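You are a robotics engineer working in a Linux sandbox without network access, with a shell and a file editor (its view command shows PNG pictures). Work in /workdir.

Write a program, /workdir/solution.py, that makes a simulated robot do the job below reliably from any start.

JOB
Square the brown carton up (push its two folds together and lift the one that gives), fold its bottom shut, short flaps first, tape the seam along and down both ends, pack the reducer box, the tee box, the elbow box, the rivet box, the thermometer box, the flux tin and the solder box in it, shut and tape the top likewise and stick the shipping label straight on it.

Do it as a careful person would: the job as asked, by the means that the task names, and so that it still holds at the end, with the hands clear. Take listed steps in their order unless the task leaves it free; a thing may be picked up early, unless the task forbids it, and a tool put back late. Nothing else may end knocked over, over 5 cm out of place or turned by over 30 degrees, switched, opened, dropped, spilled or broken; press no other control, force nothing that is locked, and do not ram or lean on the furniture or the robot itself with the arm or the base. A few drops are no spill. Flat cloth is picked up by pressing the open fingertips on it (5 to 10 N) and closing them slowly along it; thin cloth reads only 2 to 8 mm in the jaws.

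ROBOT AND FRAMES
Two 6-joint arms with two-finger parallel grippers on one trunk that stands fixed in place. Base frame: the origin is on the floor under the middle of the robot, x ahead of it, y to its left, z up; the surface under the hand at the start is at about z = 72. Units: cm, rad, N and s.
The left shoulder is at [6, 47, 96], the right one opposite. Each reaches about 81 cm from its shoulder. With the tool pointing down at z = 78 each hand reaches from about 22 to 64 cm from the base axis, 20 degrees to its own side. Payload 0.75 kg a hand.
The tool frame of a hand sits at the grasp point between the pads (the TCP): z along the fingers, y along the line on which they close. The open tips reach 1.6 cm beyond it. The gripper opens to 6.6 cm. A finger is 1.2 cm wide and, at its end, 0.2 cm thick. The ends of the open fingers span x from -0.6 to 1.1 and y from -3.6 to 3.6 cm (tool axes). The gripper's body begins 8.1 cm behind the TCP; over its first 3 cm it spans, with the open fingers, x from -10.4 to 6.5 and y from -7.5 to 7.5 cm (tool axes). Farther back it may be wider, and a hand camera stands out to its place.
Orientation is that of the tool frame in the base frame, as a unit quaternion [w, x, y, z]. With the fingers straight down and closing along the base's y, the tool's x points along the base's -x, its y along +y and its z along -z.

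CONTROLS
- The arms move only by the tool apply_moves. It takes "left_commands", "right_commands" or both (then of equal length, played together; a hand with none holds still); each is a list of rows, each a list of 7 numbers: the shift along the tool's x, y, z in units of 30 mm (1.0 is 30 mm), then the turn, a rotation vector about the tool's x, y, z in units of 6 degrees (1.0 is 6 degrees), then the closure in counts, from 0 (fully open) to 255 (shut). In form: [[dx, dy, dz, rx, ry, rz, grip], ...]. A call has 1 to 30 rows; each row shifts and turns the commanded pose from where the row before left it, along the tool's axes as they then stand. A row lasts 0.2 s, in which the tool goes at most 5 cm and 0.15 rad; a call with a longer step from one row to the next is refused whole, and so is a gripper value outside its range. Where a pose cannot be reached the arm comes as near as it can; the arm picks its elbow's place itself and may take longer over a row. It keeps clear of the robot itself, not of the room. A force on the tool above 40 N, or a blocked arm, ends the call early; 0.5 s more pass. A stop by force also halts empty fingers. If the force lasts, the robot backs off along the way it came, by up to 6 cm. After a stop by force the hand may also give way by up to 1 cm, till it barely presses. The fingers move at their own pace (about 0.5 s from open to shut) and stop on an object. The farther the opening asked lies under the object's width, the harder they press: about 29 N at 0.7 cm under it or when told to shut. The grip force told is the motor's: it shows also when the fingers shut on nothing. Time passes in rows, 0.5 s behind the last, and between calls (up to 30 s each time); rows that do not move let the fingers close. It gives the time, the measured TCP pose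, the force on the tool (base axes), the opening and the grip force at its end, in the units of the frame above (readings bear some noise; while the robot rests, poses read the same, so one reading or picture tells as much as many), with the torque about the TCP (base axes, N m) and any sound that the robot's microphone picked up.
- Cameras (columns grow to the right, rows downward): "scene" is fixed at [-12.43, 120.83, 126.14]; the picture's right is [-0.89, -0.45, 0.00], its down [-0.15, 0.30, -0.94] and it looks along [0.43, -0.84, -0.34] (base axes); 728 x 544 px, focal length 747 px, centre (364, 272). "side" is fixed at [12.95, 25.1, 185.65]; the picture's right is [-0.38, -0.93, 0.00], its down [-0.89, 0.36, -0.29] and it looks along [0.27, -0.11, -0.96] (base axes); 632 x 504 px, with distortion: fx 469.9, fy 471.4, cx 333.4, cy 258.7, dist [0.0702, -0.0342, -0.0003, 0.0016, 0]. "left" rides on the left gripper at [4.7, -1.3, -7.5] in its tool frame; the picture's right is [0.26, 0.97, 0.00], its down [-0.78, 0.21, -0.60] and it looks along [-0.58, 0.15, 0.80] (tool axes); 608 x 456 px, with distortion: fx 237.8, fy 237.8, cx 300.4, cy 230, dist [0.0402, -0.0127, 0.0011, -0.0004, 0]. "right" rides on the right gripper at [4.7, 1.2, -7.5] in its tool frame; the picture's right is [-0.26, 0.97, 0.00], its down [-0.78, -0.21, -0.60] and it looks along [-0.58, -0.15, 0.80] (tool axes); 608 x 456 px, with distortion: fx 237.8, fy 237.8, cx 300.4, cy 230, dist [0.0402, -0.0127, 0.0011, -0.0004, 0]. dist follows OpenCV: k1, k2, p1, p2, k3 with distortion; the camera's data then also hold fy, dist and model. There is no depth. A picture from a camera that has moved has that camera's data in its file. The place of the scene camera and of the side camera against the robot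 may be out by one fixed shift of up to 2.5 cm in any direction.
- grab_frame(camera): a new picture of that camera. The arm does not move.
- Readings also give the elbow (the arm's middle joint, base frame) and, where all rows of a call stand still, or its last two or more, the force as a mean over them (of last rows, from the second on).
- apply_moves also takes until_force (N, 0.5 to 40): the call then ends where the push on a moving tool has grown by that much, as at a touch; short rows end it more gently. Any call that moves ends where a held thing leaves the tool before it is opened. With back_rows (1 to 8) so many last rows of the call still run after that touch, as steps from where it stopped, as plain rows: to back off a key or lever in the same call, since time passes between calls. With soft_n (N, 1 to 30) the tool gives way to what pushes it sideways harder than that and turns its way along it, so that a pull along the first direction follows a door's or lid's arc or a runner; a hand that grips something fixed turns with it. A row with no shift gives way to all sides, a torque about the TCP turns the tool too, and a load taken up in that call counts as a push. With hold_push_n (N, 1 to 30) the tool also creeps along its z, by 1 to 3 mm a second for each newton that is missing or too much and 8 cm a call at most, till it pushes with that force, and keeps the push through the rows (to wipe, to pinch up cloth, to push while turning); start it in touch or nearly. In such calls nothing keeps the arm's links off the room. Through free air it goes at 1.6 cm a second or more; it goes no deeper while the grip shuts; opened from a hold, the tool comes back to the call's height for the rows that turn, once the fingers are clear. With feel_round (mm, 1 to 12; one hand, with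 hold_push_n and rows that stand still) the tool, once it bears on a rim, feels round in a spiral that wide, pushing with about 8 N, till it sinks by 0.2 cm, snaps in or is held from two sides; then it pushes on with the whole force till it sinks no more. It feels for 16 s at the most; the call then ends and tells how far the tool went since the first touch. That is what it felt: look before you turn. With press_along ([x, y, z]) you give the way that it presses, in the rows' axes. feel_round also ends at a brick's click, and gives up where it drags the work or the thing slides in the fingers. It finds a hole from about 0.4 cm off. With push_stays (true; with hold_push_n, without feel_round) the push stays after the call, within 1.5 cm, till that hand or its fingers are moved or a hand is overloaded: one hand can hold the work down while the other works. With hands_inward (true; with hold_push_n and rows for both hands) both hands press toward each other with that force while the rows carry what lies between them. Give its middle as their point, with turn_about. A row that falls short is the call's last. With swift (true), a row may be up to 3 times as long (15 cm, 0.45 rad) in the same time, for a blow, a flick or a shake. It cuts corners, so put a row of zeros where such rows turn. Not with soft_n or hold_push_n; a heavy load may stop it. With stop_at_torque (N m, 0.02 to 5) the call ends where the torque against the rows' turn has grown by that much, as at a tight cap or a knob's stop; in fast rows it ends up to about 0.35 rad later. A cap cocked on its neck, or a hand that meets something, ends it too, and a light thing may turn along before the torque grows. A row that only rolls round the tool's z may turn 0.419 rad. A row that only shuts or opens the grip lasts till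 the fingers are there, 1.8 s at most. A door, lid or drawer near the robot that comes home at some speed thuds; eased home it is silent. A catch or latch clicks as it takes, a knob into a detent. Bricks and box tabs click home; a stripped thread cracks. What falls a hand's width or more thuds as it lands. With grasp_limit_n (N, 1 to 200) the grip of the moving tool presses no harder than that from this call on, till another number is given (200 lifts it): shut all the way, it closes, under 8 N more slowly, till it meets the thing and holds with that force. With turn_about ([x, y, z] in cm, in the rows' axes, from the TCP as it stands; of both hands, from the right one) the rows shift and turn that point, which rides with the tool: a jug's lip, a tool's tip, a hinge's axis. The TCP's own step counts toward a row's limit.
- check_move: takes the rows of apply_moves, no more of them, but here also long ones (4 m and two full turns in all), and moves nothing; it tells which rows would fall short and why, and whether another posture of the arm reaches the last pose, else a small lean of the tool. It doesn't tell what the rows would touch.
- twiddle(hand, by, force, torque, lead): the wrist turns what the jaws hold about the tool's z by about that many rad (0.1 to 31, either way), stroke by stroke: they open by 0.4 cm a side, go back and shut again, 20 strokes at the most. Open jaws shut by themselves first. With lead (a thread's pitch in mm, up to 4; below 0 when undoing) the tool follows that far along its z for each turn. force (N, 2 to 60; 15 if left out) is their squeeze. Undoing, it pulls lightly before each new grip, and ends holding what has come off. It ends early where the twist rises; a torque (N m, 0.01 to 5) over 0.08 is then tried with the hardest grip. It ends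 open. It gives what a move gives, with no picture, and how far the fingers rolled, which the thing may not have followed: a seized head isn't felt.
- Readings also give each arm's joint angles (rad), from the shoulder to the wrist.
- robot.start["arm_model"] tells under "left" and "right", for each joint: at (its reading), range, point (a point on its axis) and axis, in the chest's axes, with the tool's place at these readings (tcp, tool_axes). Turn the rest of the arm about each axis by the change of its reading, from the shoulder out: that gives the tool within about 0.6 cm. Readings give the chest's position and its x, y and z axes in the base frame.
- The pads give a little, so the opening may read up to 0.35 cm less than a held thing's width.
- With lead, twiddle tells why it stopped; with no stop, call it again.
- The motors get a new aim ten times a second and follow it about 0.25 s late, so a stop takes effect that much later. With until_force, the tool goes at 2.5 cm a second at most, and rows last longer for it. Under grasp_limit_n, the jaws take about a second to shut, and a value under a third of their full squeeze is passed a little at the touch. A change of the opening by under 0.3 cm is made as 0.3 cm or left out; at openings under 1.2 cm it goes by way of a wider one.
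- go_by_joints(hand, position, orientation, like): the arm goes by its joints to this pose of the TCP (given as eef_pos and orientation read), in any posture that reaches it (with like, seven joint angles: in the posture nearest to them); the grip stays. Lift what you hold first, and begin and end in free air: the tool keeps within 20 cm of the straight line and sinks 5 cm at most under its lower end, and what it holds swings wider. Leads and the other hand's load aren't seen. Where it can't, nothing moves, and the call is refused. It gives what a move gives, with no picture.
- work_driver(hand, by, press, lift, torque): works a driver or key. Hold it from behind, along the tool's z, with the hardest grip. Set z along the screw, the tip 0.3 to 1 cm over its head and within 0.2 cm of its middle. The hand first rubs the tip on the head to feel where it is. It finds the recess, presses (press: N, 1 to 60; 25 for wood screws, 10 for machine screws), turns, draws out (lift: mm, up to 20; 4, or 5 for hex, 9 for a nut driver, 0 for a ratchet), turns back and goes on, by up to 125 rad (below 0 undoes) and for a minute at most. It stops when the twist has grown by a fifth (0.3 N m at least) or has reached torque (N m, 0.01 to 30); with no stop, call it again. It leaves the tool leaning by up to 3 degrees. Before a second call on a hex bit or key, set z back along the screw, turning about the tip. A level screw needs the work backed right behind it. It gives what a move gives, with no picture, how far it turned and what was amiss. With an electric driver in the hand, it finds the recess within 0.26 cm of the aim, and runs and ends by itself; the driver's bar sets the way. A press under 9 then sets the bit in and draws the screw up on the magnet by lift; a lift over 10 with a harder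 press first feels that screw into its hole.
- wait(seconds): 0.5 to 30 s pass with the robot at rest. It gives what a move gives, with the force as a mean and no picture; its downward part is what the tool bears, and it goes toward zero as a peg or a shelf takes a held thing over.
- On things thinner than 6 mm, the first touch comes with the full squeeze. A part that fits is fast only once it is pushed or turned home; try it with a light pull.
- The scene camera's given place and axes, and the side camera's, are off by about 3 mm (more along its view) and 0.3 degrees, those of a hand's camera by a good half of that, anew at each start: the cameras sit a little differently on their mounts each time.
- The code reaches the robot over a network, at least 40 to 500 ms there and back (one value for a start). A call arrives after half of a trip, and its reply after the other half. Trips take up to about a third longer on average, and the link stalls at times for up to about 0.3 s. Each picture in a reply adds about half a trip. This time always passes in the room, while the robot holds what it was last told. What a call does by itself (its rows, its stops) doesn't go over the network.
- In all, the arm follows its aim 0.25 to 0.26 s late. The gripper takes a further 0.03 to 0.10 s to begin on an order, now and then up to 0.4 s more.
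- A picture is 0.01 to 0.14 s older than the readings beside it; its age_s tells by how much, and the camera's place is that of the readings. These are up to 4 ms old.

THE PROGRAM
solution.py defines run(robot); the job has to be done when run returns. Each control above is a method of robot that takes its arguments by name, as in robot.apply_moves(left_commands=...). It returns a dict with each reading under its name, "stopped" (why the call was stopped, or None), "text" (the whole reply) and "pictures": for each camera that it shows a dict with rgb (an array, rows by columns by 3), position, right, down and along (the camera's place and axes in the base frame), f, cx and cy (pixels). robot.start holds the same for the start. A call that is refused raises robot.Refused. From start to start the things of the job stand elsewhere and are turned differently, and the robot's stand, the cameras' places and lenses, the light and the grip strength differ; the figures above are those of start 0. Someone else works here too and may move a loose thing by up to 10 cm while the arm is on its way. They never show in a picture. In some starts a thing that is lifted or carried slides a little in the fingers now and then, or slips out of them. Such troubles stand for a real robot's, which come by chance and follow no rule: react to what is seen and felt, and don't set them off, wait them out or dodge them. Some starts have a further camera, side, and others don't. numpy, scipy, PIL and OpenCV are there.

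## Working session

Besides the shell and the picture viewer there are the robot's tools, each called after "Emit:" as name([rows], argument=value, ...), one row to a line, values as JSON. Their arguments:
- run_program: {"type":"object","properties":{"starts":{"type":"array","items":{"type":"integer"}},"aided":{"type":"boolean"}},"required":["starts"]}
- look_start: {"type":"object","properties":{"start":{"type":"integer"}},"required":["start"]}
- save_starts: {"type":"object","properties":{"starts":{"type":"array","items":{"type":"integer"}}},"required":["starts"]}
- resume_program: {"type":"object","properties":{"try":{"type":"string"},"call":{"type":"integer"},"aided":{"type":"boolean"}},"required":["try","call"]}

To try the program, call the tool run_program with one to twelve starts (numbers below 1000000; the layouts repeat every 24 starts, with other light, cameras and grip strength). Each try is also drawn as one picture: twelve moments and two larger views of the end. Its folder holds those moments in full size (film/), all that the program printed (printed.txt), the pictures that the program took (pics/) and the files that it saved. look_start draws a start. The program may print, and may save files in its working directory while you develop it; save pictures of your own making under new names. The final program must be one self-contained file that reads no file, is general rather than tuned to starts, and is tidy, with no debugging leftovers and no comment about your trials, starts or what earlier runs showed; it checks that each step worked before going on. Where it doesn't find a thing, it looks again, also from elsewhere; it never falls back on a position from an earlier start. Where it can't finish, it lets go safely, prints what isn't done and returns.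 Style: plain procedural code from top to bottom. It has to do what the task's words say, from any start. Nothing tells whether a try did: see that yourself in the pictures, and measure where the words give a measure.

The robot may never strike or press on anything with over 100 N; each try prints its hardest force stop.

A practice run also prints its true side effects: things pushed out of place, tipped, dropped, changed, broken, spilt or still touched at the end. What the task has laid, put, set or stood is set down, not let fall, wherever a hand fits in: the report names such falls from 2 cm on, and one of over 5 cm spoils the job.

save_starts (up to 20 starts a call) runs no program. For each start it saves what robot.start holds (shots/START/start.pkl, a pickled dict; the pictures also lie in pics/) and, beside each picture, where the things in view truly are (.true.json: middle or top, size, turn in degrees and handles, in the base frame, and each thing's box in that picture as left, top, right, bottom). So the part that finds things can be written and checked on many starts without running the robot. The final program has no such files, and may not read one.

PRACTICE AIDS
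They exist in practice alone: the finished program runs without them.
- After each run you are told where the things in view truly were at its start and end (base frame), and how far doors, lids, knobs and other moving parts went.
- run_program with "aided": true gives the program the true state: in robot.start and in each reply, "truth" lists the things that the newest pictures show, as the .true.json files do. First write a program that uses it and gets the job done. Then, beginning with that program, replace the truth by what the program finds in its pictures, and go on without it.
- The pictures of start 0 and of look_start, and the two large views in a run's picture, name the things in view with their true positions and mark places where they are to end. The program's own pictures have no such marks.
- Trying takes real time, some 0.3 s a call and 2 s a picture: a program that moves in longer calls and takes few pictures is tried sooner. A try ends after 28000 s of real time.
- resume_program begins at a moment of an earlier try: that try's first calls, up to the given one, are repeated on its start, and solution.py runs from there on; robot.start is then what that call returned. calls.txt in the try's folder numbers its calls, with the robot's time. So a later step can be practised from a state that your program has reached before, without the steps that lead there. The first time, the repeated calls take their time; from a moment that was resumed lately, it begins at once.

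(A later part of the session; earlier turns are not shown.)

```bash
cd /workdir; grep -h -E "take_gun|start_tape|finish_tape|press_tape|run_tape|GRIP|TRUE|put_gun" runs/072_start11/log.txt | cut -c1-200 | head -75
```

```text
[292 510] take_gun:1749 r p[38.5 -35.9 85.9] d[0.5 0.1 0.4] a1 F[1 -0 2] o0.00
[293 511] take_gun:1749 r p[38.4 -36.1 85.9] d[0.5 -0.1 0.4] a1 F[-0 0 -3] o5.47
[296 514] take_gun:1757 r p[37.5 -35.1 79.8] d[-0.2 -0.2 0.1] a0 F[1 1 2] o5.47
[297 515] take_gun:1758 r p[37.5 -34.3 75.6] d[-0.2 -0.1 -0.1] a1 F[-3 -2 3] o5.47
[298 516] take_gun:1759 r p[37.7 -34.2 75.6] d[-0 -0 -0.1] a0 F[-1 0 -3] o5.47
[299 518] take_gun:1760 r p[37.7 -34.2 75.6] d[-0 0 -0.1] a0 F[1 0 1] o2.23
[300 524] take_gun:1763 r p[45.1 -29.7 99.3] d[0.2 0.1 -0.4] a2 F[-0 -0 -10] o2.20
[301 526] take_gun:1764 r p[59 -8.7 113.3] d[-0.1 0.2 -0.5] a1 F[-8 -4 -4] o2.20
[302 528] run_tape:1848 l p[32.5 6.9 100.6] d[-0.3 -0.1 0.5] a1 F[0 -0 3] o6.59
[303] SEEN run_tape:1849 [39.7 2.7 148.2] [85 85 54 44] 0.81 moved [0 0 0] err [0.4 0.3 -0.8] z 85.6 back b=52 front b=45 left b=89 left wall=88
[304 530] run_tape:1850 l p[32.7 6.9 99.2] d[-0.1 -0 0.2] a0 F[-1 1 2] o6.59
[305 533] run_tape:1851 l p[32.7 7.1 92.6] d[-0.1 0.1 -0 ] a0 F[0 2 22] o6.55
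[306] SEEN run_tape:1853 [38.8 1.4 150.4] [90 90 90 90] 0.71 moved [-1 -1.2 2.2] err [0.3 0.2 -1.6] z 85.6 back b=90 front b=90 left b=90 left wall=88
[307 534] start_tape:1811 r p[58.4 -9.2 111.6] d[0.1 0.1 -0.6] a1 F[4 2 -3] o2.20
[308] GRIP true centre [5.2 -1.8 -0.8] pivot -3 seen centre [5.1 -1.6 -0.4] x [0.3 2.2 -0.5 0 ]
TRUE roller [-15.2 -0.2 2.8] model [-14.9 0.1 2.9]
[310 537] start_tape:1814 r p[58.3 -9.5 106.2] d[0.1 -0 -0.2] a1 F[2 1 -2] o2.20
[311 539] start_tape:1816 r p[55.7 -7.3 105.2] d[-0.7 1.2 -1.1] a3 F[10 2 -8] o2.23
[312 540] press_tape_on:1805 r p[55.3 -7.3 105.4] d[-1 1.5 -1.2] a5 F[12 3 -6] o2.29
[313 542] press_tape_on:1805 r p[55.2 -7.4 106.5] d[-1 1.6 -1.2] a5 F[3 -1 -9] o2.30
[314 544] press_tape_on:1805 r p[54.9 -7.4 106.5] d[-1.2 1.7 -0.1] a6 F[4 -2 -1] o2.36
[315 545] press_tape_on:1805 r p[54.7 -7.2 106.6] d[-1.3 2 -1.2] a6 F[4 -2 -10] o2.38
[316 546] start_tape:1819 r p[54.7 -7.2 107 ] d[-1.3 2.1 -1.1] a6 F[2 0 -9] o2.38
[317 547] start_tape:1820 r p[54.8 -7.2 108.4] d[-1.2 2 -1 ] a6 F[3 -0 -9] o2.38
[318 550] start_tape:1821 r p[52.9 -7 111.1] d[-0.1 0.5 -0.9] a2 F[10 5 -5] o2.18
[319 551] start_tape:1824 r p[52.7 -6.4 111.7] d[-0.5 0.7 -0.6] a3 F[-6 -4 -5] o2.18
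[320] GRIP true centre [5.6 -2 -0.5] pivot -5 seen centre [5.1 -1.9 -0.1] x [-4.5 -0.7 -0.5 0.5]
TRUE roller [-12.1 -0.9 1.5] model [-11.7 -0.6 2 ]
[321 553] start_tape:1827 r p[51.4 -5.4 112 ] d[0.2 0.1 -1 ] a1 F[9 6 -5] o2.18
[323 555] run_tape:1856 r p[50.6 -5.5 109.4] d[0.5 -0.4 -3 ] a5 F[5 2 -4] o2.18
[324 557] run_tape:1858 r p[48.2 -2.6 108.7] d[1.2 -0.6 -3.7] a6 F[11 2 -5] o2.39 heard: rip
[325 560] run_tape:1858 r p[44.8 -0.5 108.2] d[2.3 -1.3 -4.1] a7 F[13 4 -6] o2.74 heard: rip
[326 564] run_tape:1860 l p[35.9 15.9 96.9] d[-0.1 -0.1 -0.1] a1 F[6 -5 -1] o6.59 heard: rip
[327 566] run_tape:1862 r p[38 4.1 108.6] d[1.6 -0.6 -3.8] a6 F[9 6 -6] o2.30
[328 568] run_tape:1862 r p[33.9 6.3 109.4] d[3.6 -1.4 -3 ] a7 F[8 -3 -4] o2.54
[329 570] run_tape:1863 l p[43.8 7.4 94.8] d[-0.4 1.2 -0.9] a4 F[4 -2 -3] o2.92 STOP row 6 (right hand): the arm was blocked; the commanded pose is now the measured one
[336 581] put_gun_back:1771 r p[35.3 5.8 118.4] d[-1 0.8 -1 ] a3 F[3 4 -4] o1.96 heard: snap
SINGULAR put_gun_back:1772 right 0.04
[337 582] put_gun_back:1772 r p[36.5 4.1 119 ] d[-21.9 13.9 -1.1] a6 F[5 9 -5] o1.94 SHORT right: row 1 (row 1: the arm can't take that pose from this posture; short by 0.3 cm and 0.017 rad)
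[338] GRIP true centre [8 -1.7 1.4] pivot -23 seen centre [8.5 -1.7 0.9] x [-21.1 0.9 1.9 -0.1]
TRUE roller [-5.2 -0 6.5] model [4.4 -2.9 5.6]
SINGULAR put_gun_back:1774 right 0.05
CLEAR put_gun_back:1774 right label feeder -0.1
[339 586] put_gun_back:1774 r p[42.1 -28.1 94 ] d[0.5 0.1 1.3] a4 F[-6 0 -2] o1.93
CLEAR put_gun_back:1775 right label feeder -0.3
[340 591] put_gun_back:1775 r p[36.4 -33.6 77.2] d[1.4 0.9 1.1] a4 F[0 -1 -0] o1.91
[341 593] put_gun_back:1776 r p[36.4 -33.8 77.1] d[1.3 0.8 1 ] a3 F[2 -0 1] o4.50
[342 594] put_gun_back:1778 r p[33.3 -36.7 88.2] d[0.7 0.4 0.6] a3 F[-0 0 -4] o4.50
[353 617] take_gun:1749 r p[38.7 -34.6 85.1] d[-0.2 0.1 -0.4] a1 F[6 1 -2] o6.61
[354 618] take_gun:1749 r p[38.6 -34.7 85.1] d[-0.3 -0 -0.4] a1 F[0 0 -2] o5.51
[357 620] take_gun:1757 r p[38.8 -33.9 80 ] d[-0.1 -0.1 0.4] a0 F[2 0 3] o5.51
[358 621] take_gun:1758 r p[38.7 -33.1 75.7] d[-0.2 -0.1 -0 ] a0 F[-5 -2 2] o5.51
[359 622] take_gun:1759 r p[39.1 -33 75.7] d[0.2 -0 0 ] a1 F[-4 -1 1] o5.51
[360 624] take_gun:1759 r p[38.6 -33 75.6] d[-0.2 -0 -0.1] a0 F[2 1 0] o5.51
[361 625] take_gun:1760 r p[38.5 -33.1 75.6] d[-0.4 -0 -0.1] a1 F[2 0 2] o2.23
[362 631] take_gun:1763 r p[45.9 -28.3 99.4] d[0.1 0 -0.3] a2 F[-1 -1 -8] o2.20
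[363 634] take_gun:1764 r p[53.3 -1.6 113.6] d[-0.2 0.2 -0.3] a0 F[-7 -6 -5] o2.20
[364 636] run_tape:1848 l p[26.2 12.7 100.7] d[-0.1 0.2 0.7] a2 F[-1 4 -1] o6.57
[365] SEEN run_tape:1849 [33.6 8.7 151.4] [88 88 50 46] 0.77 moved [0.1 0 0 ] err [0.1 0.3 0.4] z 85.6 back b=50 front b=45 left b=87 left wall=90
[366 638] run_tape:1850 l p[27 12.8 99.4] d[0.5 0.2 0.3] a2 F[-1 -2 2] o6.57
[367 640] run_tape:1851 l p[26.9 12.4 93.2] d[0.4 -0.1 0.5] a2 F[-6 4 33] o6.41
[368] SEEN run_tape:1853 [32.4 6.8 156.4] [90 90 90 90] 0.79 moved [-1.2 -1.8 5 ] err [-0.1 0.3 1.4] z 85.6 back b=78 front b=82 left b=89 left wall=89
[369 642] start_tape:1811 r p[52.8 -1.6 112.3] d[-0.1 0.2 0.1] a0 F[-0 -0 -2] o2.20
[370] GRIP true centre [5.6 -1.8 -0.6] pivot -5 seen centre [5.4 -1.7 -0.3] x [-1.5 1.9 -0.3 -0 ]
TRUE roller [-14.8 -1.7 3 ] model [-14.9 -0.4 3.2]
[372 644] start_tape:1814 r p[52.5 -3.1 106.4] d[-0 -0.1 0.2] a1 F[0 0 -2] o2.20
[373 647] start_tape:1816 r p[49.8 -1.1 105.2] d[-0.8 1.1 -0.9] a3 F[9 4 -7] o2.27
[374 648] press_tape_on:1805 r p[49.5 -1.1 105.5] d[-1 1.4 -1.1] a4 F[12 5 -7] o2.32
[375 650] press_tape_on:1805 r p[49.3 -1.2 106.9] d[-1.1 1.5 -1 ] a5 F[4 -1 -9] o2.34
[376 651] press_tape_on:1805 r p[49 -1.2 106.8] d[-1.4 1.6 0.2] a7 F[5 -1 0] o2.41 heard: rip
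[377 653] start_tape:1819 r p[48.6 -1.4 107.2] d[-1.6 1.8 -1 ] a6 F[2 -0 -10] o2.41
[378 654] start_tape:1820 r p[48.9 -1.1 108.8] d[-1.5 1.8 -0.8] a6 F[3 0 -10] o2.41
[379 657] start_tape:1821 r p[46.9 -1 111.5] d[-0.2 0.5 -0.6] a2 F[8 5 -6] o2.21
[380] GRIP true centre [5.9 -2.2 -0.4] pivot -6 seen centre [5.9 -1.9 -0.2] x [-3.8 -1.7 0.1 0.2]
TRUE roller [-12.8 0.2 0.8] model [-12.4 1.4 0.9]
```

```bash
cd /workdir/dev; sed -n 1,30p src/60_table.py; cat v.py; ls ../runs/072_start11/v | sed -n 60,110p | tr '\n' ' '; cat exp3.py | head -60
```

```text
# ---------------------------------------------------------------- what stands where

DISC = ((5.35, 2.2), (4.2, 4.2), (2.2, 5.35))
GUN_PARTS = [(ROLL - vec(a, b, 2.9), ROLL + vec(a, b, 2.7)) for a, b in DISC] + [
    (HANDLE - vec(6.15, 1.1, 1.7), HANDLE + vec(6.15, 1.1, 1.7)), (vec(10, -6.3, -2.9), vec(15.4, -2.5, 2.7))]
LOOKOUTS = [((38, -14, 106), (42, -14), 0), ((28, -32, 102), (44, -18), 20), ((48, -22, 99), (43, -8), 60),
            ((33, -16, 97), (45, -30), -55), ((50, -38, 104), (43, -20), -90), ((42, -44, 100), (46, -40), 10)]


def parts_of(name):
    """The blocks, in its own axes, that stand for a thing on the table."""
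    if name == "tape gun":
        return [(low + GUN_LIES * Z, high + GUN_LIES * Z) for low, high in GUN_PARTS]
    if name == "label feeder":
        return [((-1.8, -6, TABLE), (8.6, 6, LABEL_LIES)), ((-5.7, -3.8, LABEL_LIES - 0.2), (0, 3.8, LABEL_LIES))]
    length, width, height = S.sizes[name]
    return [((-length / 2, -width / 2, TABLE), (length / 2, width / 2, BOARD + height))]


def blocks_of(names):
    return [(vec(*S.things[name][:2], 0), turn(Z, S.things[name][2]), low, high)
            for name in names if name in S.things for low, high in parts_of(name)]


def level_at(place):
    """The height of the board or table at a place."""
    return BOARD if gaps(vec(*place[:2], TABLE + 0.5), blocks_of(["order board", "tape board"])) < 0 else TABLE


# v.py cols width run start n1 n2 ... (n or n:x,y,w): montage of the program's own pictures
import sys,glob,cv2,numpy as np
cols,w=int(sys.argv[1]),int(sys.argv[2]); out=[]; a=sys.argv[3:]; D=None
for t in a:
    if '_' in t and ':' not in t: r,s=t.split('_'); D=f'/workdir/runs/{r}_start{s}'; continue
    n,*c=t.split(':')
    f=(sorted(glob.glob(f'{D}/film/*'))[int(n[1:])] if n[0]=='f' else min(glob.glob(f'{D}/v/*.png'),key=lambda f:abs(int(f.split('/')[-1].split('_')[0])-int(n)))); im=cv2.imread(f)
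    if c: x,y,k=map(int,c[0].split(',')); im=im[y:y+k*3//4,x:x+k]
    if f.endswith(('left.png','right.png')): im=im[::-1,::-1]
    im=cv2.resize(im,(w,w*3//4),interpolation=cv2.INTER_CUBIC if w>im.shape[1] else cv2.INTER_AREA); cv2.putText(im,D.split('/')[-1].replace('start','')+' '+f.split('/')[-1][:-4],(3,14),0,0.5,(255,0,255),1); out.append(im)
while len(out)%cols: out.append(out[0]*0)
cv2.imwrite('/tmp/m.png',np.vstack([np.hstack(out[i:i+cols]) for i in range(0,len(out),cols)]))
069_side.png 071_side.pkl 071_side.png 073_side.pkl 073_side.png 075_side.pkl 075_side.png 080_side.pkl 080_side.png 082_side.pkl 082_side.png 084_side.pkl 084_side.png 086_side.pkl 086_side.png 088_side.pkl 088_side.png 090_side.pkl 090_side.png 095_side.pkl 095_side.png 097_side.pkl 097_side.png 099_side.pkl 099_side.png 101_side.pkl 101_side.png 103_side.pkl 103_side.png 105_side.pkl 105_side.png 110_side.pkl 110_side.png 112_side.pkl 112_side.png 114_side.pkl 114_side.png 116_side.pkl 116_side.png 118_side.pkl 118_side.png 120_side.pkl 120_side.png 122_side.pkl 122_side.png 123_scene.pkl 123_scene.png 130_side.pkl 130_side.png 138_side.pkl 138_side.png def tz(): return round(100*measured('right').R[:,2]@S.reply['right_wrist_torque'])
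def probe(tag):
    S.robot.grab_frame(camera='right'); t=DEV.T['red tape gun']; m=measured('right'); d=(vec(*t['centre'])-t['handles'][0])@m.R
    note('  P',tag,'tz',tz(),'o',opening_of('right'),'twist',round(np.degrees(np.arctan2(d[1],d[0]))+10.9,1)); true_roller(True)
def A(x,z,beta,*F):
    dx,dy,dz=S.lead; return at_roller(x+dx,z+dz,beta,*F,y=dy)
def pats(x,z,beta,ux,uz,F=1.5,steps=(1,1.6,2.4,4.8)):
    off=(x-2.8*ux,z-2.8*uz,beta)
    roll(X+Y+Z,off,step=1.5); out=[tz()]
    for st in steps:
        S.heard.clear(); move(step=st,rest=1,right=A(x+0.3*ux,z+0.3*uz,beta,F*ux,F*uz)); out.append(f"{st}:{tz()}{'*'+S.heard[-1] if S.heard else ''}")
        if S.heard or st==steps[-1]: break
        roll(X+Y+Z,off,step=1.5)
    note('  PAT',x,z,beta,*out); probe('')
    move(step=1.5,right=A(*off))
def run_tape():
    travel("left", on_both_flaps(8), on_both_flaps(0), beside_seam(3))
    confirm_carton()
    move(free=True, left=on_both_flaps(7))
    move(step=1, left=[on_both_flaps(5.3), on_both_flaps(3, 8), on_both_flaps(0.7, 16), on_both_flaps(0.6, 20)])
    see_carton(90, 90, 90, 90)
    S.lead = np.zeros(3)
    roll(X + Y + Z, (-16, 3.5, 105), step=2)
    see_grip(); see_roller_on_seam()
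    for z in (-3.8,-2,-0.4): pats(-13.2,z,110,1,0)
    roll(Y,(-16,4,105),(-10,4,90),step=2)
    for x in (-10,-6.5,-3): roll(Y,(x,1.35,85,0,-8),(x,3,85),step=1)
    move(step=1.5, left=[on_both_flaps(0.6), on_both_flaps(5), on_carton(tips_at(vec(9, -11, 5), leaning(150, 25)))])
    for x in (1,4.5): roll(Y,(x,3,85),(x,1.35,85,0,-8),(x,3,85),step=1)
    move(step=2.5, free=True, left=beside_seam(4))
    move(step=1, left=[beside_seam(0.2), beside_seam(0.2, 15)])
    roll(Y,(8,3.5,60),step=1.5); roll(Y,(8,1.35,60,0,-7),(8,3.5,60),(11,3.5,45),step=1); roll(Y,(11,1.35,45,0,-5),(11,3.5,45),step=1)
    roll(Y,(16.5,3,34),step=1.5)
    for z in (-0.4,-2,-3.8): pats(13.9,z,34,-1,0)
    move(left=[beside_seam(0.2), beside_seam(5)]); roll(Y,(18,2,40),(17,9,60),step=1.5)
    travel("left", on_carton(Aim(vec(22, -14, 4), leaning(125, 20), OPEN)))
    peek('left','scene')
    raise SystemExit
```

```bash
cd /workdir/dev; python3 v.py 2 700 072_11 295 308 320 309
```

```text
(no output)
```

View /tmp/m.png

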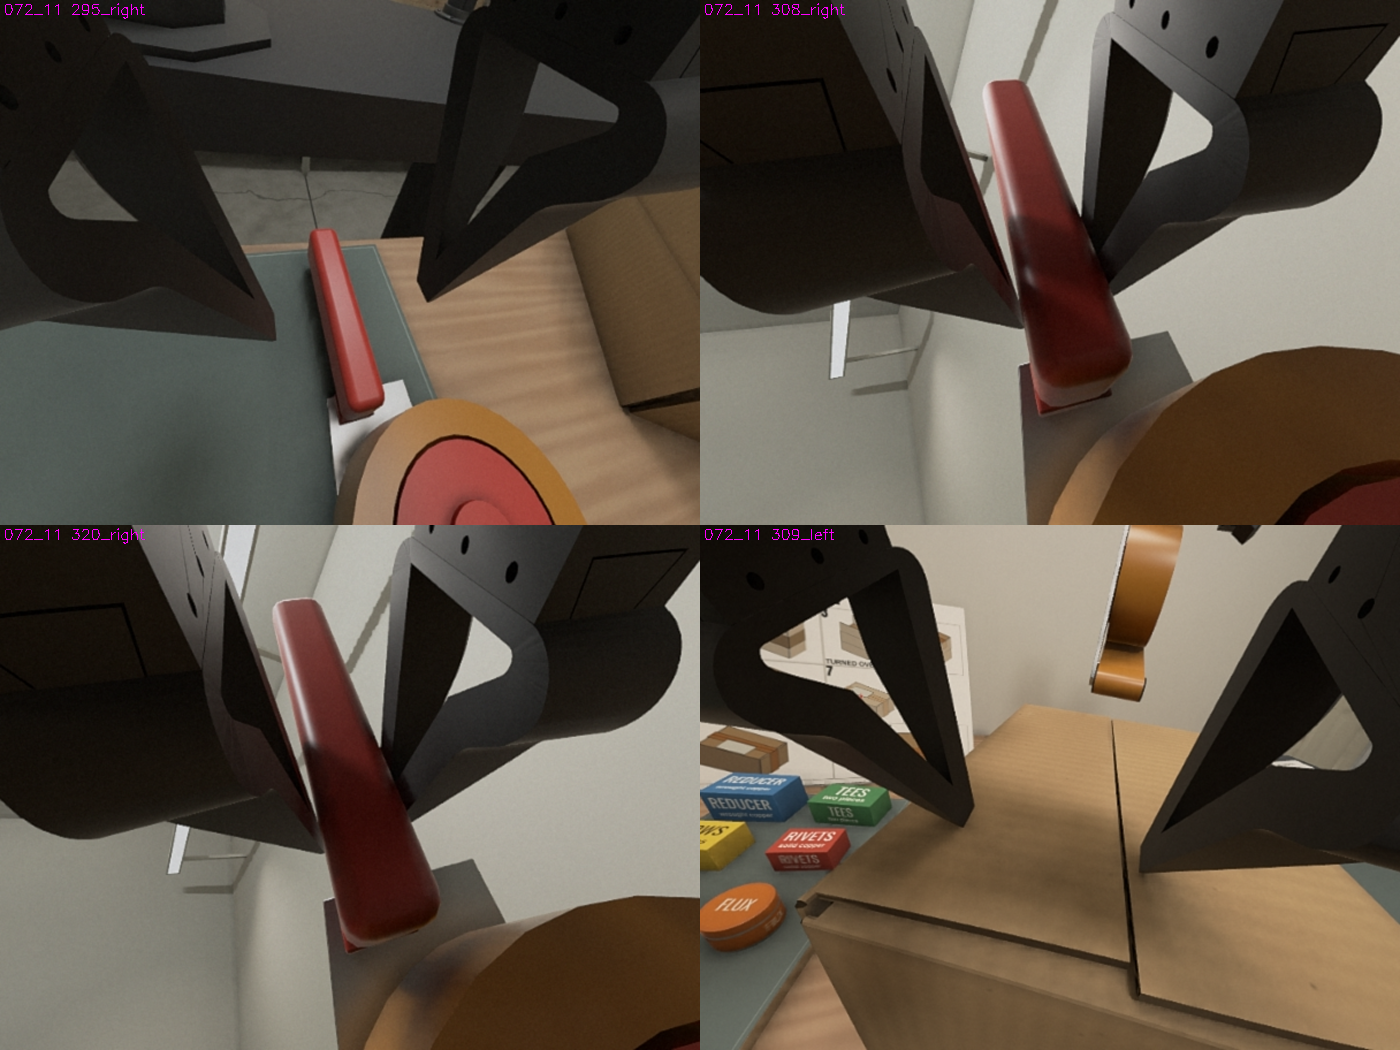

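```bash
cd /workdir/dev; cat env.py | head -30; cat drystubs.py | head -70; cat dry2.py | head -60; cat ed.py
```

```text
# offline environment: all source parts + helpers
import glob,pickle,time,sys
for _f in sorted(glob.glob('/workdir/dev/src/*.py')): exec(compile(open(_f).read(),_f,'exec'))
np.set_printoptions(precision=2,suppress=True,linewidth=170)
def note(*a): print(*a)
def noerr(): S.errors={c:np.zeros(12 if c in HANDS else 6) for c in('left','right','side','scene')}
def mont(ims,cols,w=None,path='/tmp/m.png'):
    w=w or ims[0].shape[1]; h=int(w*ims[0].shape[0]/ims[0].shape[1])
    W=np.zeros((h*((len(ims)+cols-1)//cols),w*cols,3),np.uint8)
    for i,im in enumerate(ims):
        if im.ndim==2: im=np.dstack([im]*3)
        W[(i//cols)*h:(i//cols+1)*h,(i%cols)*w:(i%cols+1)*w]=cv2.resize(im,(w,h),interpolation=cv2.INTER_AREA if w<im.shape[1] else cv2.INTER_CUBIC)
    cv2.imwrite(path,W[...,::-1])
def dots(view,P,col=(255,0,255),im=None,s=1):
    if im is None: im=cv2.resize(view.picture['rgb'],None,fx=s,fy=s,interpolation=cv2.INTER_CUBIC)
    for u in (project(view,np.asarray(P))+0.5)*s-0.5: cv2.circle(im,tuple(np.int32(u*16)),14,col,-1,cv2.LINE_AA,4)
    return im
def survey_views(s):
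    L=pickle.load(open(f'/workdir/runs/064_start{s}/survey.pkl','rb')); T={}; V=[]
    r0=pickle.load(open(f'/workdir/shots/{s}/start.pkl','rb'))
    for c,p,r in L:
        T.update({t['name']:t for t in r['truth']}); rep={}
        if c in HANDS:
            Rc,tc=view_from(c,r0['pictures'][c],r0).told; R=np.column_stack([p['right'],p['down'],p['along']])@Rc.T
            rep={c+'_joint angles':np.insert(postures(c,p['position']-R@tc,R)[0],2,0)}
        V.append(view_from(c,p,rep))
    return V,T
import json
def loadpic(f):
    c=json.load(open(f[:-3]+'json')); c['rgb']=cv2.imread(f)[...,::-1].copy(); return c
import os
_FAIL=set(os.environ.get('FAIL','').split('|'))-{''}; _done=set()
def _check(c,m):
    if not c and 'way' in m: g.note('   TROUBLE',m)
    for k in _FAIL:
        if k in str(m) and (k,str(m)) not in _done: _done.add((k,str(m))); raise G['Trouble'](m)
class _V: warmth=None
_P={}
def _find_item(name,size,views,place,reach): return _P.setdefault(name,place.copy()).copy(),(1.2 if tuple(size)==tuple(g.ITEMS[name][1:]) else 0.5)
def _see_tube():
    S.robot.grab_frame(camera='side')
    if S.stance: S.flaps=[55,0,0,0]
    return bool(S.stance)
_lab=[0]
def _loc():
    _lab[0]+=1
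    return (g.LABEL_PLACE,0.0)
G.update(look=lambda c:(S.robot.grab_frame(camera=c),_V)[1],find_gun=lambda v,p,r:S.things.get('tape gun',p).copy(),find_label=lambda v,p,r,h:p.copy(),find_item=_find_item,see_grip=lambda:None,see_roller_on_seam=lambda:0,
    across_seam=lambda v,i,p,r:np.zeros((len(p),131)),check=_check,see_tube=_see_tube,label_on_carton=_loc)
S.view=_V
_ob=G['opening_of']; G['opening_of']=lambda h:max(_ob(h),4.0) if (g.callers().startswith('pack') or S.arm[h].put_back) else _ob(h)
_sv=G['STEPS'][0][1]
def _survey():
    _sv(); _P.update({k:S.things[k].copy() for k in g.ITEMS})
G['STEPS'][0]=(G['STEPS'][0][0],_survey)
def _see_carton(*f):
    S.robot.grab_frame(camera='side'); f=f or S.flaps; new=[]
    for a,old in zip(f,S.flaps):
        new.append(float(a) if not np.ndim(a) else (float(np.clip(old,*a)) if S.failures else max(50.0,a[0]+1) if a[1]>55 else float(np.mean(a))))
    S.flaps=new
G['see_carton']=_see_carton
G['fit_carton']=lambda v,st,p,f,r=3:(p.copy(),[float(np.mean(a)) for a in f],0.5+0.4*((st!=S.stance)^(r>10)))
# dry2.py layouts... : runs solution.py (dev build) on a perfect kinematic robot; prints warnings
import sys,os,pickle,numpy as np,time,collections
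D=f'/tmp/dry{os.getpid()}'; os.makedirs(D,exist_ok=True); os.chdir(D)
L=pickle.load(open('/workdir/dev/layouts.pkl','rb')); GUNS=pickle.load(open('/workdir/dev/guns.pkl','rb'))
def one(n):
    open('log.txt','w').close(); G={}; exec(compile(open(os.environ.get('SOL','/workdir/solution.py')).read(),'solution.py','exec'),G); g=type('g',(),{})(); vars(g).update(G); S=g.S; g.DEV.dry=True
    r0=pickle.load(open(f'/workdir/shots/{n}/start.pkl','rb')); T=L[n]
    class Fake:
        class Refused(Exception): pass
        def __init__(s): s.q={h:g.joints_in(r0,h) for h in g.HANDS}; s.g={h:0 for h in g.HANDS}; s.t=0; s.start=s.read()
        def read(s):
            r=dict(clock=s.t,stopped=None,text='heard: rip snap\n'*(s.t>0)*0,pictures={c:{} for c in('side','scene','left','right')})
            for h in s.q:
                r[h+'_joint angles']=np.insert(S.arm[h].q if s.t else s.q[h],2,0); r[h+'_opening']=max(6.6*(1-s.g[h]/255),getattr(S,'dry_width',0.3)); r[h+'_grasp_force']=0; r[h+'_eef_pos']=np.zeros(3); r[h+'_wrist_force']=[0,0,0]
            return r
        def apply_moves(s,**k):
            for h in s.q:
                if k.get(h+'_commands'): s.g[h]=k[h+'_commands'][-1][6]; m=len(k[h+'_commands'])
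            s.t+=0.2*m+0.7; return s.read()
        def go_by_joints(s,hand,position,orientation,like):
            S.arm[hand].q=np.delete(like,2); s.t+=4; g.note('   HOP',g.callers(),hand); return s.read()
        def grab_frame(s,camera): s.t+=2; return {}
    def survey():
        P=lambda k,d=0:g.vec(*T[k]['centre'][:2],T[k]['yaw']+d)
        S.things={k:P(k) for k in g.ITEMS}; c=P('brown carton'); S.things['carton']=g.vec(*g.placed((8.5,0,0),c)[:2],c[2])
        a,b=S.things['reducer box'],S.things['solder box']; yaw=g.azimuth_of(a-b)-90; S.things['order board']=g.vec(*g.placed((5.2,0,0),g.vec(*((a+b)/2)[:2],yaw))[:2],yaw)
        gun=g.vec(*GUNS[n][0][:2],GUNS[n][1]); S.things['tape gun']=gun; S.things['label feeder']=g.vec(*g.placed((7.2,-15.8,0),gun)[:2],gun[2]); S.things['tape board']=g.vec(*g.placed((0.23,-8.8,0),gun)[:2],gun[2]-90)
        for h in g.HANDS: g.travel(h,g.lookout(h,*g.LOOKOUTS[-1]))
    G['STEPS'][0]=(G['STEPS'][0][0],survey)
    drag=G['drag_flat_carton']
    def d(goal): drag(goal); S.things['carton']=goal.copy()
    def see_carton(*f,**k): S.robot.grab_frame(camera='side'); S.flaps=[float(np.mean(a)) for a in f or S.flaps]
    def fit_carton(v,st,p,f,r=3): return p.copy(),[float(np.mean(a)) for a in f],0.5+0.1*(st!=S.stance)
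    G.update(fit_carton=fit_carton,drag_flat_carton=d,see_flat_things=lambda:None,see_carton=see_carton,report=lambda r:None,peek=lambda *c:None)
    if os.path.exists('/workdir/dev/drystubs.py'): exec(open('/workdir/dev/drystubs.py').read(),dict(G=G,g=g,S=S,T=T,np=np))
    g.DEV.T=collections.defaultdict(lambda:collections.defaultdict(float))
    f=Fake(); t0=time.time(); G['run'](f); out=[]
    for l in open('log.txt'):
        if any(k in l for k in os.environ.get('K','CLEAR LIMIT MARGIN ROUTE SINGULAR STRETCH TROUBLE HOP BODY').split()): out.append(l.strip()[:150])
    print(f'== {n} time {f.t:.0f} cpu {time.time()-t0:.0f}',*out,sep='\n  ',flush=True)
for n in map(int,sys.argv[1:]): one(n)
def edit(f,*pairs):
    f=f if '/' in f else '/workdir/dev/src/'+[n for n in __import__('os').listdir('/workdir/dev/src') if n.startswith(f)][0]
    s=open(f).read()
    for a,b in zip(pairs[::2],pairs[1::2]):
        if isinstance(a,tuple):
            i=s.index(a[0]); j=s.index(a[1],i+1) if a[1] else len(s); s=s[:i]+b+s[j:]
        else:
            assert s.count(a)==1,(s.count(a),a)
            s=s.replace(a,b,1)
    open(f,'w').write(s)
```

```bash
cd /workdir/dev; cat src/55_things.py; sed -n 30,149p src/60_table.py
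```

```text
# ---------------------------------------------------------------- finding the things

# The carton is 24 x 17 inside. Its pose is that of its middle, with the azimuth of its seam toward the left end.
HALF_LENGTH, HALF_WIDTH, HALF_HEIGHT, FLAP, CARD = 12.0, 8.5, 5.05, 8.5, 0.35
# A stance: the turn about the seam, the length below the walls, the middle's z and the angle at the left fold.
Stance = namedtuple("Stance", "tilt skirt height fold", defaults=(90,))
LYING = Stance(-90, FLAP, TABLE + HALF_WIDTH + CARD)
BOTTOM_UP = Stance(0, FLAP, TABLE + FLAP + HALF_HEIGHT)
HALF_TURNED = Stance(-90, CARD, TABLE + HALF_WIDTH + CARD)
UPRIGHT = Stance(0, CARD, TABLE + CARD + HALF_HEIGHT)
FLAP_SIDES = ((X, HALF_LENGTH, HALF_WIDTH, CARD), (-X, HALF_LENGTH, HALF_WIDTH, CARD),
              (-Y, HALF_WIDTH, HALF_LENGTH, 0), (Y, HALF_WIDTH, HALF_LENGTH, 0))  # left, right, back, front


def carton_faces(stance, angles):
    """The four walls, then the four upper flaps folded in by these angles."""
    walls, flaps = [], []
    for (out, far, half, lower), angle in zip(FLAP_SIDES, angles):
        along = np.cross(Z, out)
        walls.append((out * (far + CARD) - along * (half + 0.2) + (HALF_HEIGHT - lower) * Z,
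                      2 * (half + 0.2) * along, (lower - 2 * HALF_HEIGHT - stance.skirt) * Z))
        hinge = out * far + (HALF_HEIGHT - lower) * Z + 0.25 * (out * cos(angle) + Z * sin(angle))
        flaps.append((hinge - along * (half - 0.1), 2 * (half - 0.1) * along, FLAP * (Z * cos(angle) - out * sin(angle))))
    shear = np.column_stack([X, Y, sin(stance.fold) * Z - cos(stance.fold) * X])
    axes, middle = shear @ turn(X, stance.tilt), (TABLE + CARD) * Z + shear[:, 2] * (stance.height - TABLE - CARD)
    return [(axes @ o + middle, axes @ u, axes @ v) for o, u, v in walls + flaps]


def carton_parts(stance, angles, choices, eye):
    """The edges in sight of the walls, and of each flap at each of the angles that it may have."""
    faces = carton_faces(stance, angles)
    walls = [edge for o, u, v in faces[:4] for edge in (line(o, o + v), line(o + v, o + u + v))]
    parts = [[card_edges(np.vstack(walls), faces, eye)]]
    for i, choice in enumerate(choices):
        parts.append([])
        for angle in choice:
            o, u, v = carton_faces(stance, [angle] * 4)[4 + i]
            edges = [line(o, o + v), line(o + u, o + u + v), line(o + v, o + u + v)]
            hinge = [line(faces[i][0], faces[i][0] + faces[i][1])]
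            broad = abs(unit(np.cross(u, v)) @ unit(o + u / 2 - eye)) > 0.15
            covered = i < 2 and min(angles[2:]) > 80
            edges = hinge if covered else edges + hinge * int(angle > 22 and broad)
            parts[-1].append(card_edges(np.vstack(edges), faces[:4 + i] + faces[5 + i:] + [(o, u, v)], eye))
    return parts


def cut_edge_angle(views, stance, pose, side, least, most):
    """A flap's angle, from where the zigzag of its cut edge shows."""
    def zigzag(angle):
        o, u, v = carton_faces(stance, [angle] * 4)[4 + side]
        points = placed(line(o + v, o + u + v, 0.5)[:, :3], pose)
        return sum(np.percentile(np.nan_to_num(sample(view.grain, project(view, points))), 35) for view in views)
    return max(np.arange(least, most + 1, 2.0), key=zigzag)


def fit_carton(views, stance, pose, flaps, reach=3.0):
    """The carton's pose, its flaps' angles and the share of its edges seen.

    Each flap is given by its angle, or by the least and the greatest that it may have.
    """
    choices = [np.arange(f[0], f[1] + 1, 4.0) if np.ndim(f) else [f] for f in flaps]
    angles = [np.mean(f) for f in flaps]
    for reach, swing, step in ((reach, 3 + 2 * reach, 0.4 + reach / 30), (1, 3, 0.25), (0.3, 1.2, 0.1)):
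        pose, chosen, share = search(views, lambda eye: carton_parts(stance, angles, choices, eye), pose, reach, swing, step)
        angles = [choice[k] for choice, k in zip(choices, chosen[1:])]
        if step < 0.5:
            choices = [a + span(4, 2) if len(choice) > 1 else choice for a, choice in zip(angles, choices)]
    angles[2:] = [cut_edge_angle(views, stance, pose, side, *flaps[side]) if np.ndim(flaps[side]) else flaps[side] for side in (2, 3)]
    return pose, angles, share


# Colours as light, warmth and green, measured from those of the table or of the boards.
FROM_WOOD = [("blue", -0.1, -0.87, 0.1), ("green", -0.15, -0.42, 0.28), ("yellow", -0.03, 0.4, 0.23),
             ("red", -0.05, 0.15, -0.2), ("red", -0.45, 0.55, -0.45), ("white", 0.33, -0.38, 0.02),
             ("orange", -0.15, 0.5, 0.02), ("brown", 0, 0, 0.02), ("brown", -0.45, 0.05, 0.02)]
FROM_BOARD = [("black", -0.05, 0.02, -0.06), ("black", -0.35, 0.02, -0.06), ("black", -0.8, 0, -0.05),
              ("board", 0.05, 0, 0), ("board", -0.25, 0, 0.01)]
ITEMS = {"reducer box": ("blue", 7.2, 4.6, 4.0), "tee box": ("green", 7.0, 4.4, 3.2),
         "elbow box": ("yellow", 6.6, 4.2, 2.8), "rivet box": ("red", 5.2, 3.6, 2.6),
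         "thermometer box": ("white", 7.4, 4.4, 3.0), "flux tin": ("orange", 4.4, 4.4, 2.8),
         "solder box": ("black", 4.8, 4.4, 3.6)}


def coloured(view, colour):
    """1 where the picture has this colour, and NaN where the robot is in the way."""
    image = np.dstack([view.light, view.warmth, view.green])
    known = [(name, ground[view.camera] + values) for ground, colours in ((S.wood, FROM_WOOD), (S.board, FROM_BOARD))
             for name, *values in colours]
    gaps = [(((image - np.float32(values)) * np.float32([1, 1, 3])) ** 2).sum(2) for _, values in known]
    alike = np.float32([name == colour for name, _ in known])[np.argmin(gaps, 0)]
    return np.where(robot_in(view), np.float32("nan"), alike)


def near(place, reach):
    return np.linalg.norm(MAP[..., :2] - place[:2], axis=-1) < reach


def is_round(name, size):
    return name == "flux tin" and size[0] == size[1]


def item_edges(name, size, level, eye):
    length, width, height = size
    if is_round(name, size):
        return ring((0, 0, level + height), width / 2, 0.3)
    faces = block_faces((-length / 2, -width / 2, level), (length / 2, width / 2, level + height))
    return in_sight(rims(faces, 0.4), faces, eye)


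def find_item(name, size, views, place, reach):
    """The pose of an item within reach of a place, and how surely it is there (1 is sure)."""
    length, width, height = size
    images = {id(view): coloured(view, ITEMS[name][0]) for view in views}
    top, foot = (from_above(views, lambda view: images[id(view)], BOARD + up) for up in (height - 0.2, 0.3))
    likeness = top * (0.55 + 0.45 * np.nan_to_num(foot, nan=1))
    pose, score = find_rectangle(likeness, (length, width), range(0, 180, 6), near(place, reach), 1.2)
    if score < 0.1:
        return pose, 0
    edges = partial(item_edges, name, size, level_at(pose))
    swing, quarters = (0, [0]) if is_round(name, size) else (45 if length - width < 1 else 15, [0, 90])
    pose, share = max((locate(views, edges, pose + (0, 0, quarter), 0.9, swing) for quarter in quarters), key=lambda fit: fit[1])
    note("   found", name, size, pose, round(score, 2), round(share, 2))  #D
    return pose, 2 * np.sqrt(score * max(share, 0))


# The gun's own axes run along its handle to the roller, toward its roll, and along the roller.
ROLLER, ROLL, HANDLE = vec(14.2, -5.1, 0), vec(3.8, 0.9, 0), vec(-9.15, -1.8, 0)
GUN_LIES = BOARD + 2.9


def gun_edges(eye):
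    handle = [line(vec(-15, side, GUN_LIES + 1.5), vec(-4, side, GUN_LIES + 1.5), 0.5) for side in (-2.9, -0.7)]
    return np.vstack([ring(ROLL + (GUN_LIES + 2.6) * Z, radius, 0.5) for radius in (5.35, 3.3)] + handle)


def find_gun(views, place, reach):
    """The pose of the tape gun lying on its side within reach of a place, or None."""
    red = from_above(views, partial(coloured, colour="red"), GUN_LIES + 1)
    pose, score = find_rectangle(red, (12, 2.6), range(-60, 75, 4), near(place[:2] + HANDLE[:2], reach), 1.2)
    if score < 0.4:
        return None
    pose[:2] = placed(-HANDLE, pose)[:2]
    pose, share = locate(views, gun_edges, pose, 2.1, 8)
    note("   found gun", pose, round(score, 2), round(share, 2))  #D
    return pose if share > 0.3 else None


LABEL_SIZE, LABEL_LIES = vec(11.4, 7.6), BOARD + 7.5


def find_label(views, place, reach, height):
    """The pose of the label at this height within reach of a place, or None."""
    white = from_above(views, partial(coloured, colour="white"), height)
    pose, score = find_rectangle(white, LABEL_SIZE, place[2] + span(48, 4), near(place, reach), 1.0)
    if score < 0.3:
        return None
    edges = rims(block_faces((*-LABEL_SIZE / 2, height - 1), (*LABEL_SIZE / 2, height))[:1], 0.5)
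    pose, share = locate(views, lambda eye: edges, pose, 1.2, 6)
    note("   found label", pose, round(score, 2), round(share, 2))  #D
    return pose if share > 0.3 else None


def carton_blocks(pose, flaps):
    blocks = []
    for o, u, v in carton_faces(S.stance, flaps):
        axes = turn(Z, pose[2]) @ np.column_stack([unit(u), unit(v), unit(np.cross(u, v))])
        blocks.append((placed(o, pose), axes, (0, 0, -0.2), (norm(u), norm(v), 0.2)))
    return blocks


def surroundings(without=()):
    """Blocks for the table, the robot, what stands at the back of the table, and the loose things."""
    fixed = [((0, -90, 0), (99, 90, TABLE)), ((-40, -65, 0), (17, 65, 83)), ((S.back, -25, 0), (99, 10, 77)),
             ((S.back + 4, -8, 0), (99, 75, 85)), ((S.back + 9, -8, 0), (99, 75, 98))]
    return [(0 * Z, np.eye(3), *block) for block in fixed] + blocks_of(set(S.things) - set(without))


def obstacles():
    return surroundings() + (carton_blocks(S.carton, S.flaps) if S.stance else [])


def lookout(hand, place, target, swing):
    """A pose from which a hand's camera sees a place on the table; all three are given for the right hand."""
    mirror = vec(1, MIRROR[hand], 1)
    p = mirror * place
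    return Aim(p, frame(mirror * vec(*target, TABLE) - p - 7.5 * Z, heading(90 + swing * MIRROR[hand])) @ turn(Y, 12))


def park(hand):
    """Takes a hand up and aside, out of the way and out of the overview."""
    travel(hand, Aim(vec(30, -42 * MIRROR[hand], 103), leaning(20 * MIRROR[hand], 10)))


def overview():
    return [look(S.overview)]


def survey():
    """Looks at the table from several places, which calibrates arms and cameras, and finds the things."""
    hand_views, views = [], []
    for place, target, swing in LOOKOUTS:
        goals = {hand: postures(hand, *lookout(hand, place, target, swing)[:2])[0] for hand in HANDS}
        play({hand: [Row(q, OPEN, np.zeros(6)) for q in joint_rows(hand, S.arm[hand].q, goals[hand])] for hand in HANDS})
        hand_views += [look(hand) for hand in HANDS]
        views = views or overview()
    views += overview()
    S.things = calibrate(views[1:], hand_views)
    views[0].R, views[0].t = views[1].R, views[1].t
    for hand in HANDS:
        S.arm[hand].q = true_joints(hand)
    board = S.things["tape board"]
    gun = find_gun(views, board, 22)
    label = find_label(views, vec(*board[:2], board[2] + 90), 20, LABEL_LIES)
    check(gun is not None and label is not None, "the tape gun or the label is not to be seen")
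    S.things.update({"tape gun": gun, "label feeder": label})
    for name in ITEMS:
        pose, certainty = find_item(name, S.sizes[name], views + hand_views[-4::2], S.things["order board"], 19)
        if certainty > 0.62:
            S.things[name], S.back = pose, max(S.back, pose[0] + 5)
    compare_things()  #D


def see_flat_things():
    """Finds the flat carton and the boards anew."""
    views = overview()
    things = np.array(list(find_flat_things(views).values()))
    for window in (8, 5, 4):
        misfit = match_outlines(views[0], things, window)
        things = least_squares(lambda x: misfit(None, x.reshape(3, 3)), things.ravel(), things.ravel(),
                               np.tile([3, 3, 5], 3), window / 4).reshape(3, 3)
    S.things["carton"] = things[0]
    compare_things()  #D


def see_tube():
    """Finds the lying carton however far it has sprung back, and tells whether it stands square."""
    flat = S.things.pop("carton", None)
    pose = S.carton if flat is None else vec(*placed((-5, 0, 0), flat)[:2], flat[2] + 180)
    views = overview()
    fits = {fold: fit_carton(views, LYING._replace(fold=fold), pose, [55 * (fold > 80), 0, 0, 0], 15 if S.failures else 9)
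            for fold in (2, 18, 32, 88)}
    fold = max(fits, key=lambda fold: fits[fold][2])
    note("   TUBE", fold, fits[fold][0], [round(fit[2], 2) for fit in fits.values()], true_carton(), truth_line())  #D
    S.carton, S.flaps, _ = fits[fold]
    S.stance = LYING if fold > 80 else None
    if not S.stance:
        S.things["carton"] = vec(*placed((-8.5, 0, 0), S.carton)[:2], S.carton[2] - 180)
        S.sizes["carton"] = *FLAT_THINGS["carton"], 17 * sin(fold - 2)
    return fold > 80


def see_carton(*flaps):
    """Finds the carton anew; each flap is given by its angle or by the range in which it may be."""
    flaps = flaps or S.flaps
    S.view = look(S.overview)
    pose, angles, share = fit_carton([S.view], S.stance, S.carton, flaps)
    if share < 0.45 or norm(pose[:2] - S.carton[:2]) > 2.8:
        pose, angles, share = max((pose, angles, share), fit_carton([S.view], S.stance, S.carton, flaps, 11), key=lambda fit: fit[2])
    compare_carton(pose, angles, share)  #D
    check(share > 0.25, "the carton is not where it should be")
    S.carton, S.flaps = pose, angles


def confirm_carton():
    """Looks whether the carton still stands where the hands are about to take it."""
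    before = S.carton
    see_carton()
    check(norm((S.carton - before) * vec(1, 1, 0.2)) < 3, "the carton has moved")


def footprint_gap(pose, length, width):
    """The distance from the boards of a rectangle on the table."""
    outline = block_points((-length / 2, -width / 2, TABLE + 0.5), (length / 2, width / 2, TABLE + 0.6))
    return gaps(placed(outline, pose), blocks_of(["order board", "tape board"])).min()


def free_spot(x, y, azimuth):
    """The place nearest to x, y at which the carton stands well clear of the boards."""
    def cost(pose):
        return norm((pose - (x, y, azimuth)) * vec(1.5, 1, 0)) + 4 * max(0, 2.5 - footprint_gap(pose, 25, 18))
    return min(grid(x + span(2, 1), y + span(10, 0.5), [azimuth]), key=cost)
```

```bash
cd /workdir; for s in 2 5 16; do echo == $s; grep -h -E "TROUBLE|SEEN (seam|run_tape)|TAPE|gun err" runs/072_start$s/log.txt | cut -c1-210 | tail -14; done
```

```text
== 2
[200] SEEN run_tape:1849 [38.5 3.5 147 ] [85 85 54 46] 0.42 moved [-0.2 0.4 -1.4] err [0.4 0.1 -1 ] z 85.6 back b=53 front b=46 left b=89 left wall=88 right b=89
[203] SEEN run_tape:1853 [38.7 3.9 147 ] [90 90 90 90] 0.54 moved [0.2 0.4 0 ] err [0.4 -0 0 ] z 85.6 back b=90 front b=89 left b=90 left wall=88
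[250] SEEN seam_is_taped:1873 [37.9 4.1 151.6] [88 88 56 42] 0.53 moved [-0.9 0.2 4.6] err [0.6 -0.3 -0.4] z 85.6 back b=90 left b=90 left wall=88 right b=90
TAPE [59 71 66 65 -1 35 67 65 57 53 68 66]
TROUBLE tape the bottom seam the tape does not lie all along the seam and down both ends
[263] SEEN seam_is_taped:1873 [37.9 4.1 151.6] [88 88 56 42] 0.52 moved [0 0 0] err [0.6 -0.3 -0.4] z 85.6 left b=90 left wall=88 right b=90
TAPE [58 67 67 66 -1 46 66 69 54 52 68 70]
TROUBLE tape the bottom seam the tape gun is not to be seen
[277] SEEN seam_is_taped:1873 [38 4.1 152 ] [88 88 56 42] 0.48 moved [0.1 0 0.4] err [0.8 -0.3 0 ] z 85.6 left b=90 left wall=88 right b=90
TAPE [52 63 67 65 -1 25 71 68 59 55 68 69]
TROUBLE tape the bottom seam the tape gun is not to be seen
[291] SEEN seam_is_taped:1873 [37.9 4.2 152 ] [88 88 56 42] 0.53 moved [-0.1 0.1 0 ] err [0.6 -0.2 0 ] z 85.6 left b=90 left wall=88 right b=90
TAPE [58 67 67 66 -1 56 65 65 53 51 66 68]
TROUBLE tape the bottom seam the tape gun is not to be seen
== 5
gun err [-0.5 -0.1 0 ]
[216] SEEN run_tape:1849 [39.2 1.4 148.8] [85 85 54 44] 0.41 moved [0.1 0.1 -0.6] err [0.3 -0.2 -1.2] z 85.6 back b=53 front b=46 left b=89 left wall=88 right b=89
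[219] SEEN run_tape:1853 [39.1 1.6 147.4] [90 90 90 90] 0.51 moved [-0.1 0.1 -1.4] err [0.2 -0.1 -2.6] z 85.6 back b=90 front b=90 left b=90 left wall=88
[266] SEEN seam_is_taped:1873 [49.4 -6.5 176.1] [88 88 42 42] 0.23 moved [10.3 -8 28.7] err [23.9 -32 87.1] z 87.0 back b=68 front b=69 left b=89 right b=89
TROUBLE tape the bottom seam the carton is not where it should be
[278] SEEN seam_is_taped:1873 [49.5 -5.8 176.1] [88 88 44 54] 0.24 moved [10.4 -7.3 28.7] err [24 -24.4 86.1] z 87.0 back b=82 front b=57 left b=89 left wall=88 right b=90
TROUBLE tape the bottom seam the carton is not where it should be
[289] SEEN seam_is_taped:1873 [27.9 9.2 176.1] [88 88 80 84] 0.25 moved [-11.2 7.6 28.7] err [2.2 -3.6 86.1] z 86.55 back b=67 front b=64 left b=89 left wall=88 right b=89
TAPE [-4 -4 -27 -1 -3 -1 -1 -1 1 0 -4 -2]
gun err [-0.4 -0.2 -0.2]
[305] SEEN run_tape:1849 [32.3 4.2 177.2] [88 88 80 84] 0.31 moved [4.4 -5 1.1] err [-3.6 -3.4 87.2] z 85.6 back b=53 front b=52 left b=89 left wall=88 right b=89
TROUBLE tape the bottom seam the carton has moved
== 16
[262] SEEN run_tape:1849 [39.2 1.8 148.4] [85 85 52 46] 0.42 moved [0 0.2 -1 ] err [-0.2 0.1 -1.6] z 85.6 back b=53 front b=46 left b=89 left wall=88 right b=89
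[265] SEEN run_tape:1853 [39 1.6 147.4] [90 90 90 90] 0.64 moved [-0.2 -0.2 -1 ] err [-0.4 -0.1 -1.6] z 85.6 back b=90 front b=90 left b=90 left wall=88
[316] SEEN seam_is_taped:1873 [39 1.6 148.8] [88 88 52 44] 0.61 moved [0 0 1.4] err [-0.3 -0.1 -0.2] z 85.6 front b=90 left b=90 left wall=88 right b=90
TAPE [55 67 65 66 -0 -0 66 59 52 53 0 0]
TROUBLE tape the bottom seam the tape does not lie all along the seam and down both ends
[329] SEEN seam_is_taped:1873 [39 1.6 148.8] [88 88 52 44] 0.61 moved [0 0 0] err [-0.3 -0.1 -0.2] z 85.6 left b=90 left wall=88 right b=90
TAPE [55 66 67 65 -0 0 68 63 52 51 -0 -0]
gun err [13.9 13.5 178.8]
[344] SEEN run_tape:1849 [29.9 -4 176.3] [88 88 52 44] 0.21 moved [-9.1 -5.5 27.5] err [-42.1 -14.2 30.3] z 85.9 back b=90 front b=90 left b=90 left wall=88 right b=90
TROUBLE tape the bottom seam the carton is not where it should be
[363] SEEN seam_is_taped:1873 [29.9 -3.9 177.5] [88 88 74 88] 0.20 moved [-9.1 -5.5 28.7]
TROUBLE tape the bottom seam the carton is not where it should be
[374] SEEN seam_is_taped:1873 [29.9 -3.9 177.5] [88 88 48 74] 0.20 moved [-9.1 -5.5 28.7]
TROUBLE tape the bottom seam the carton is not where it should be
```

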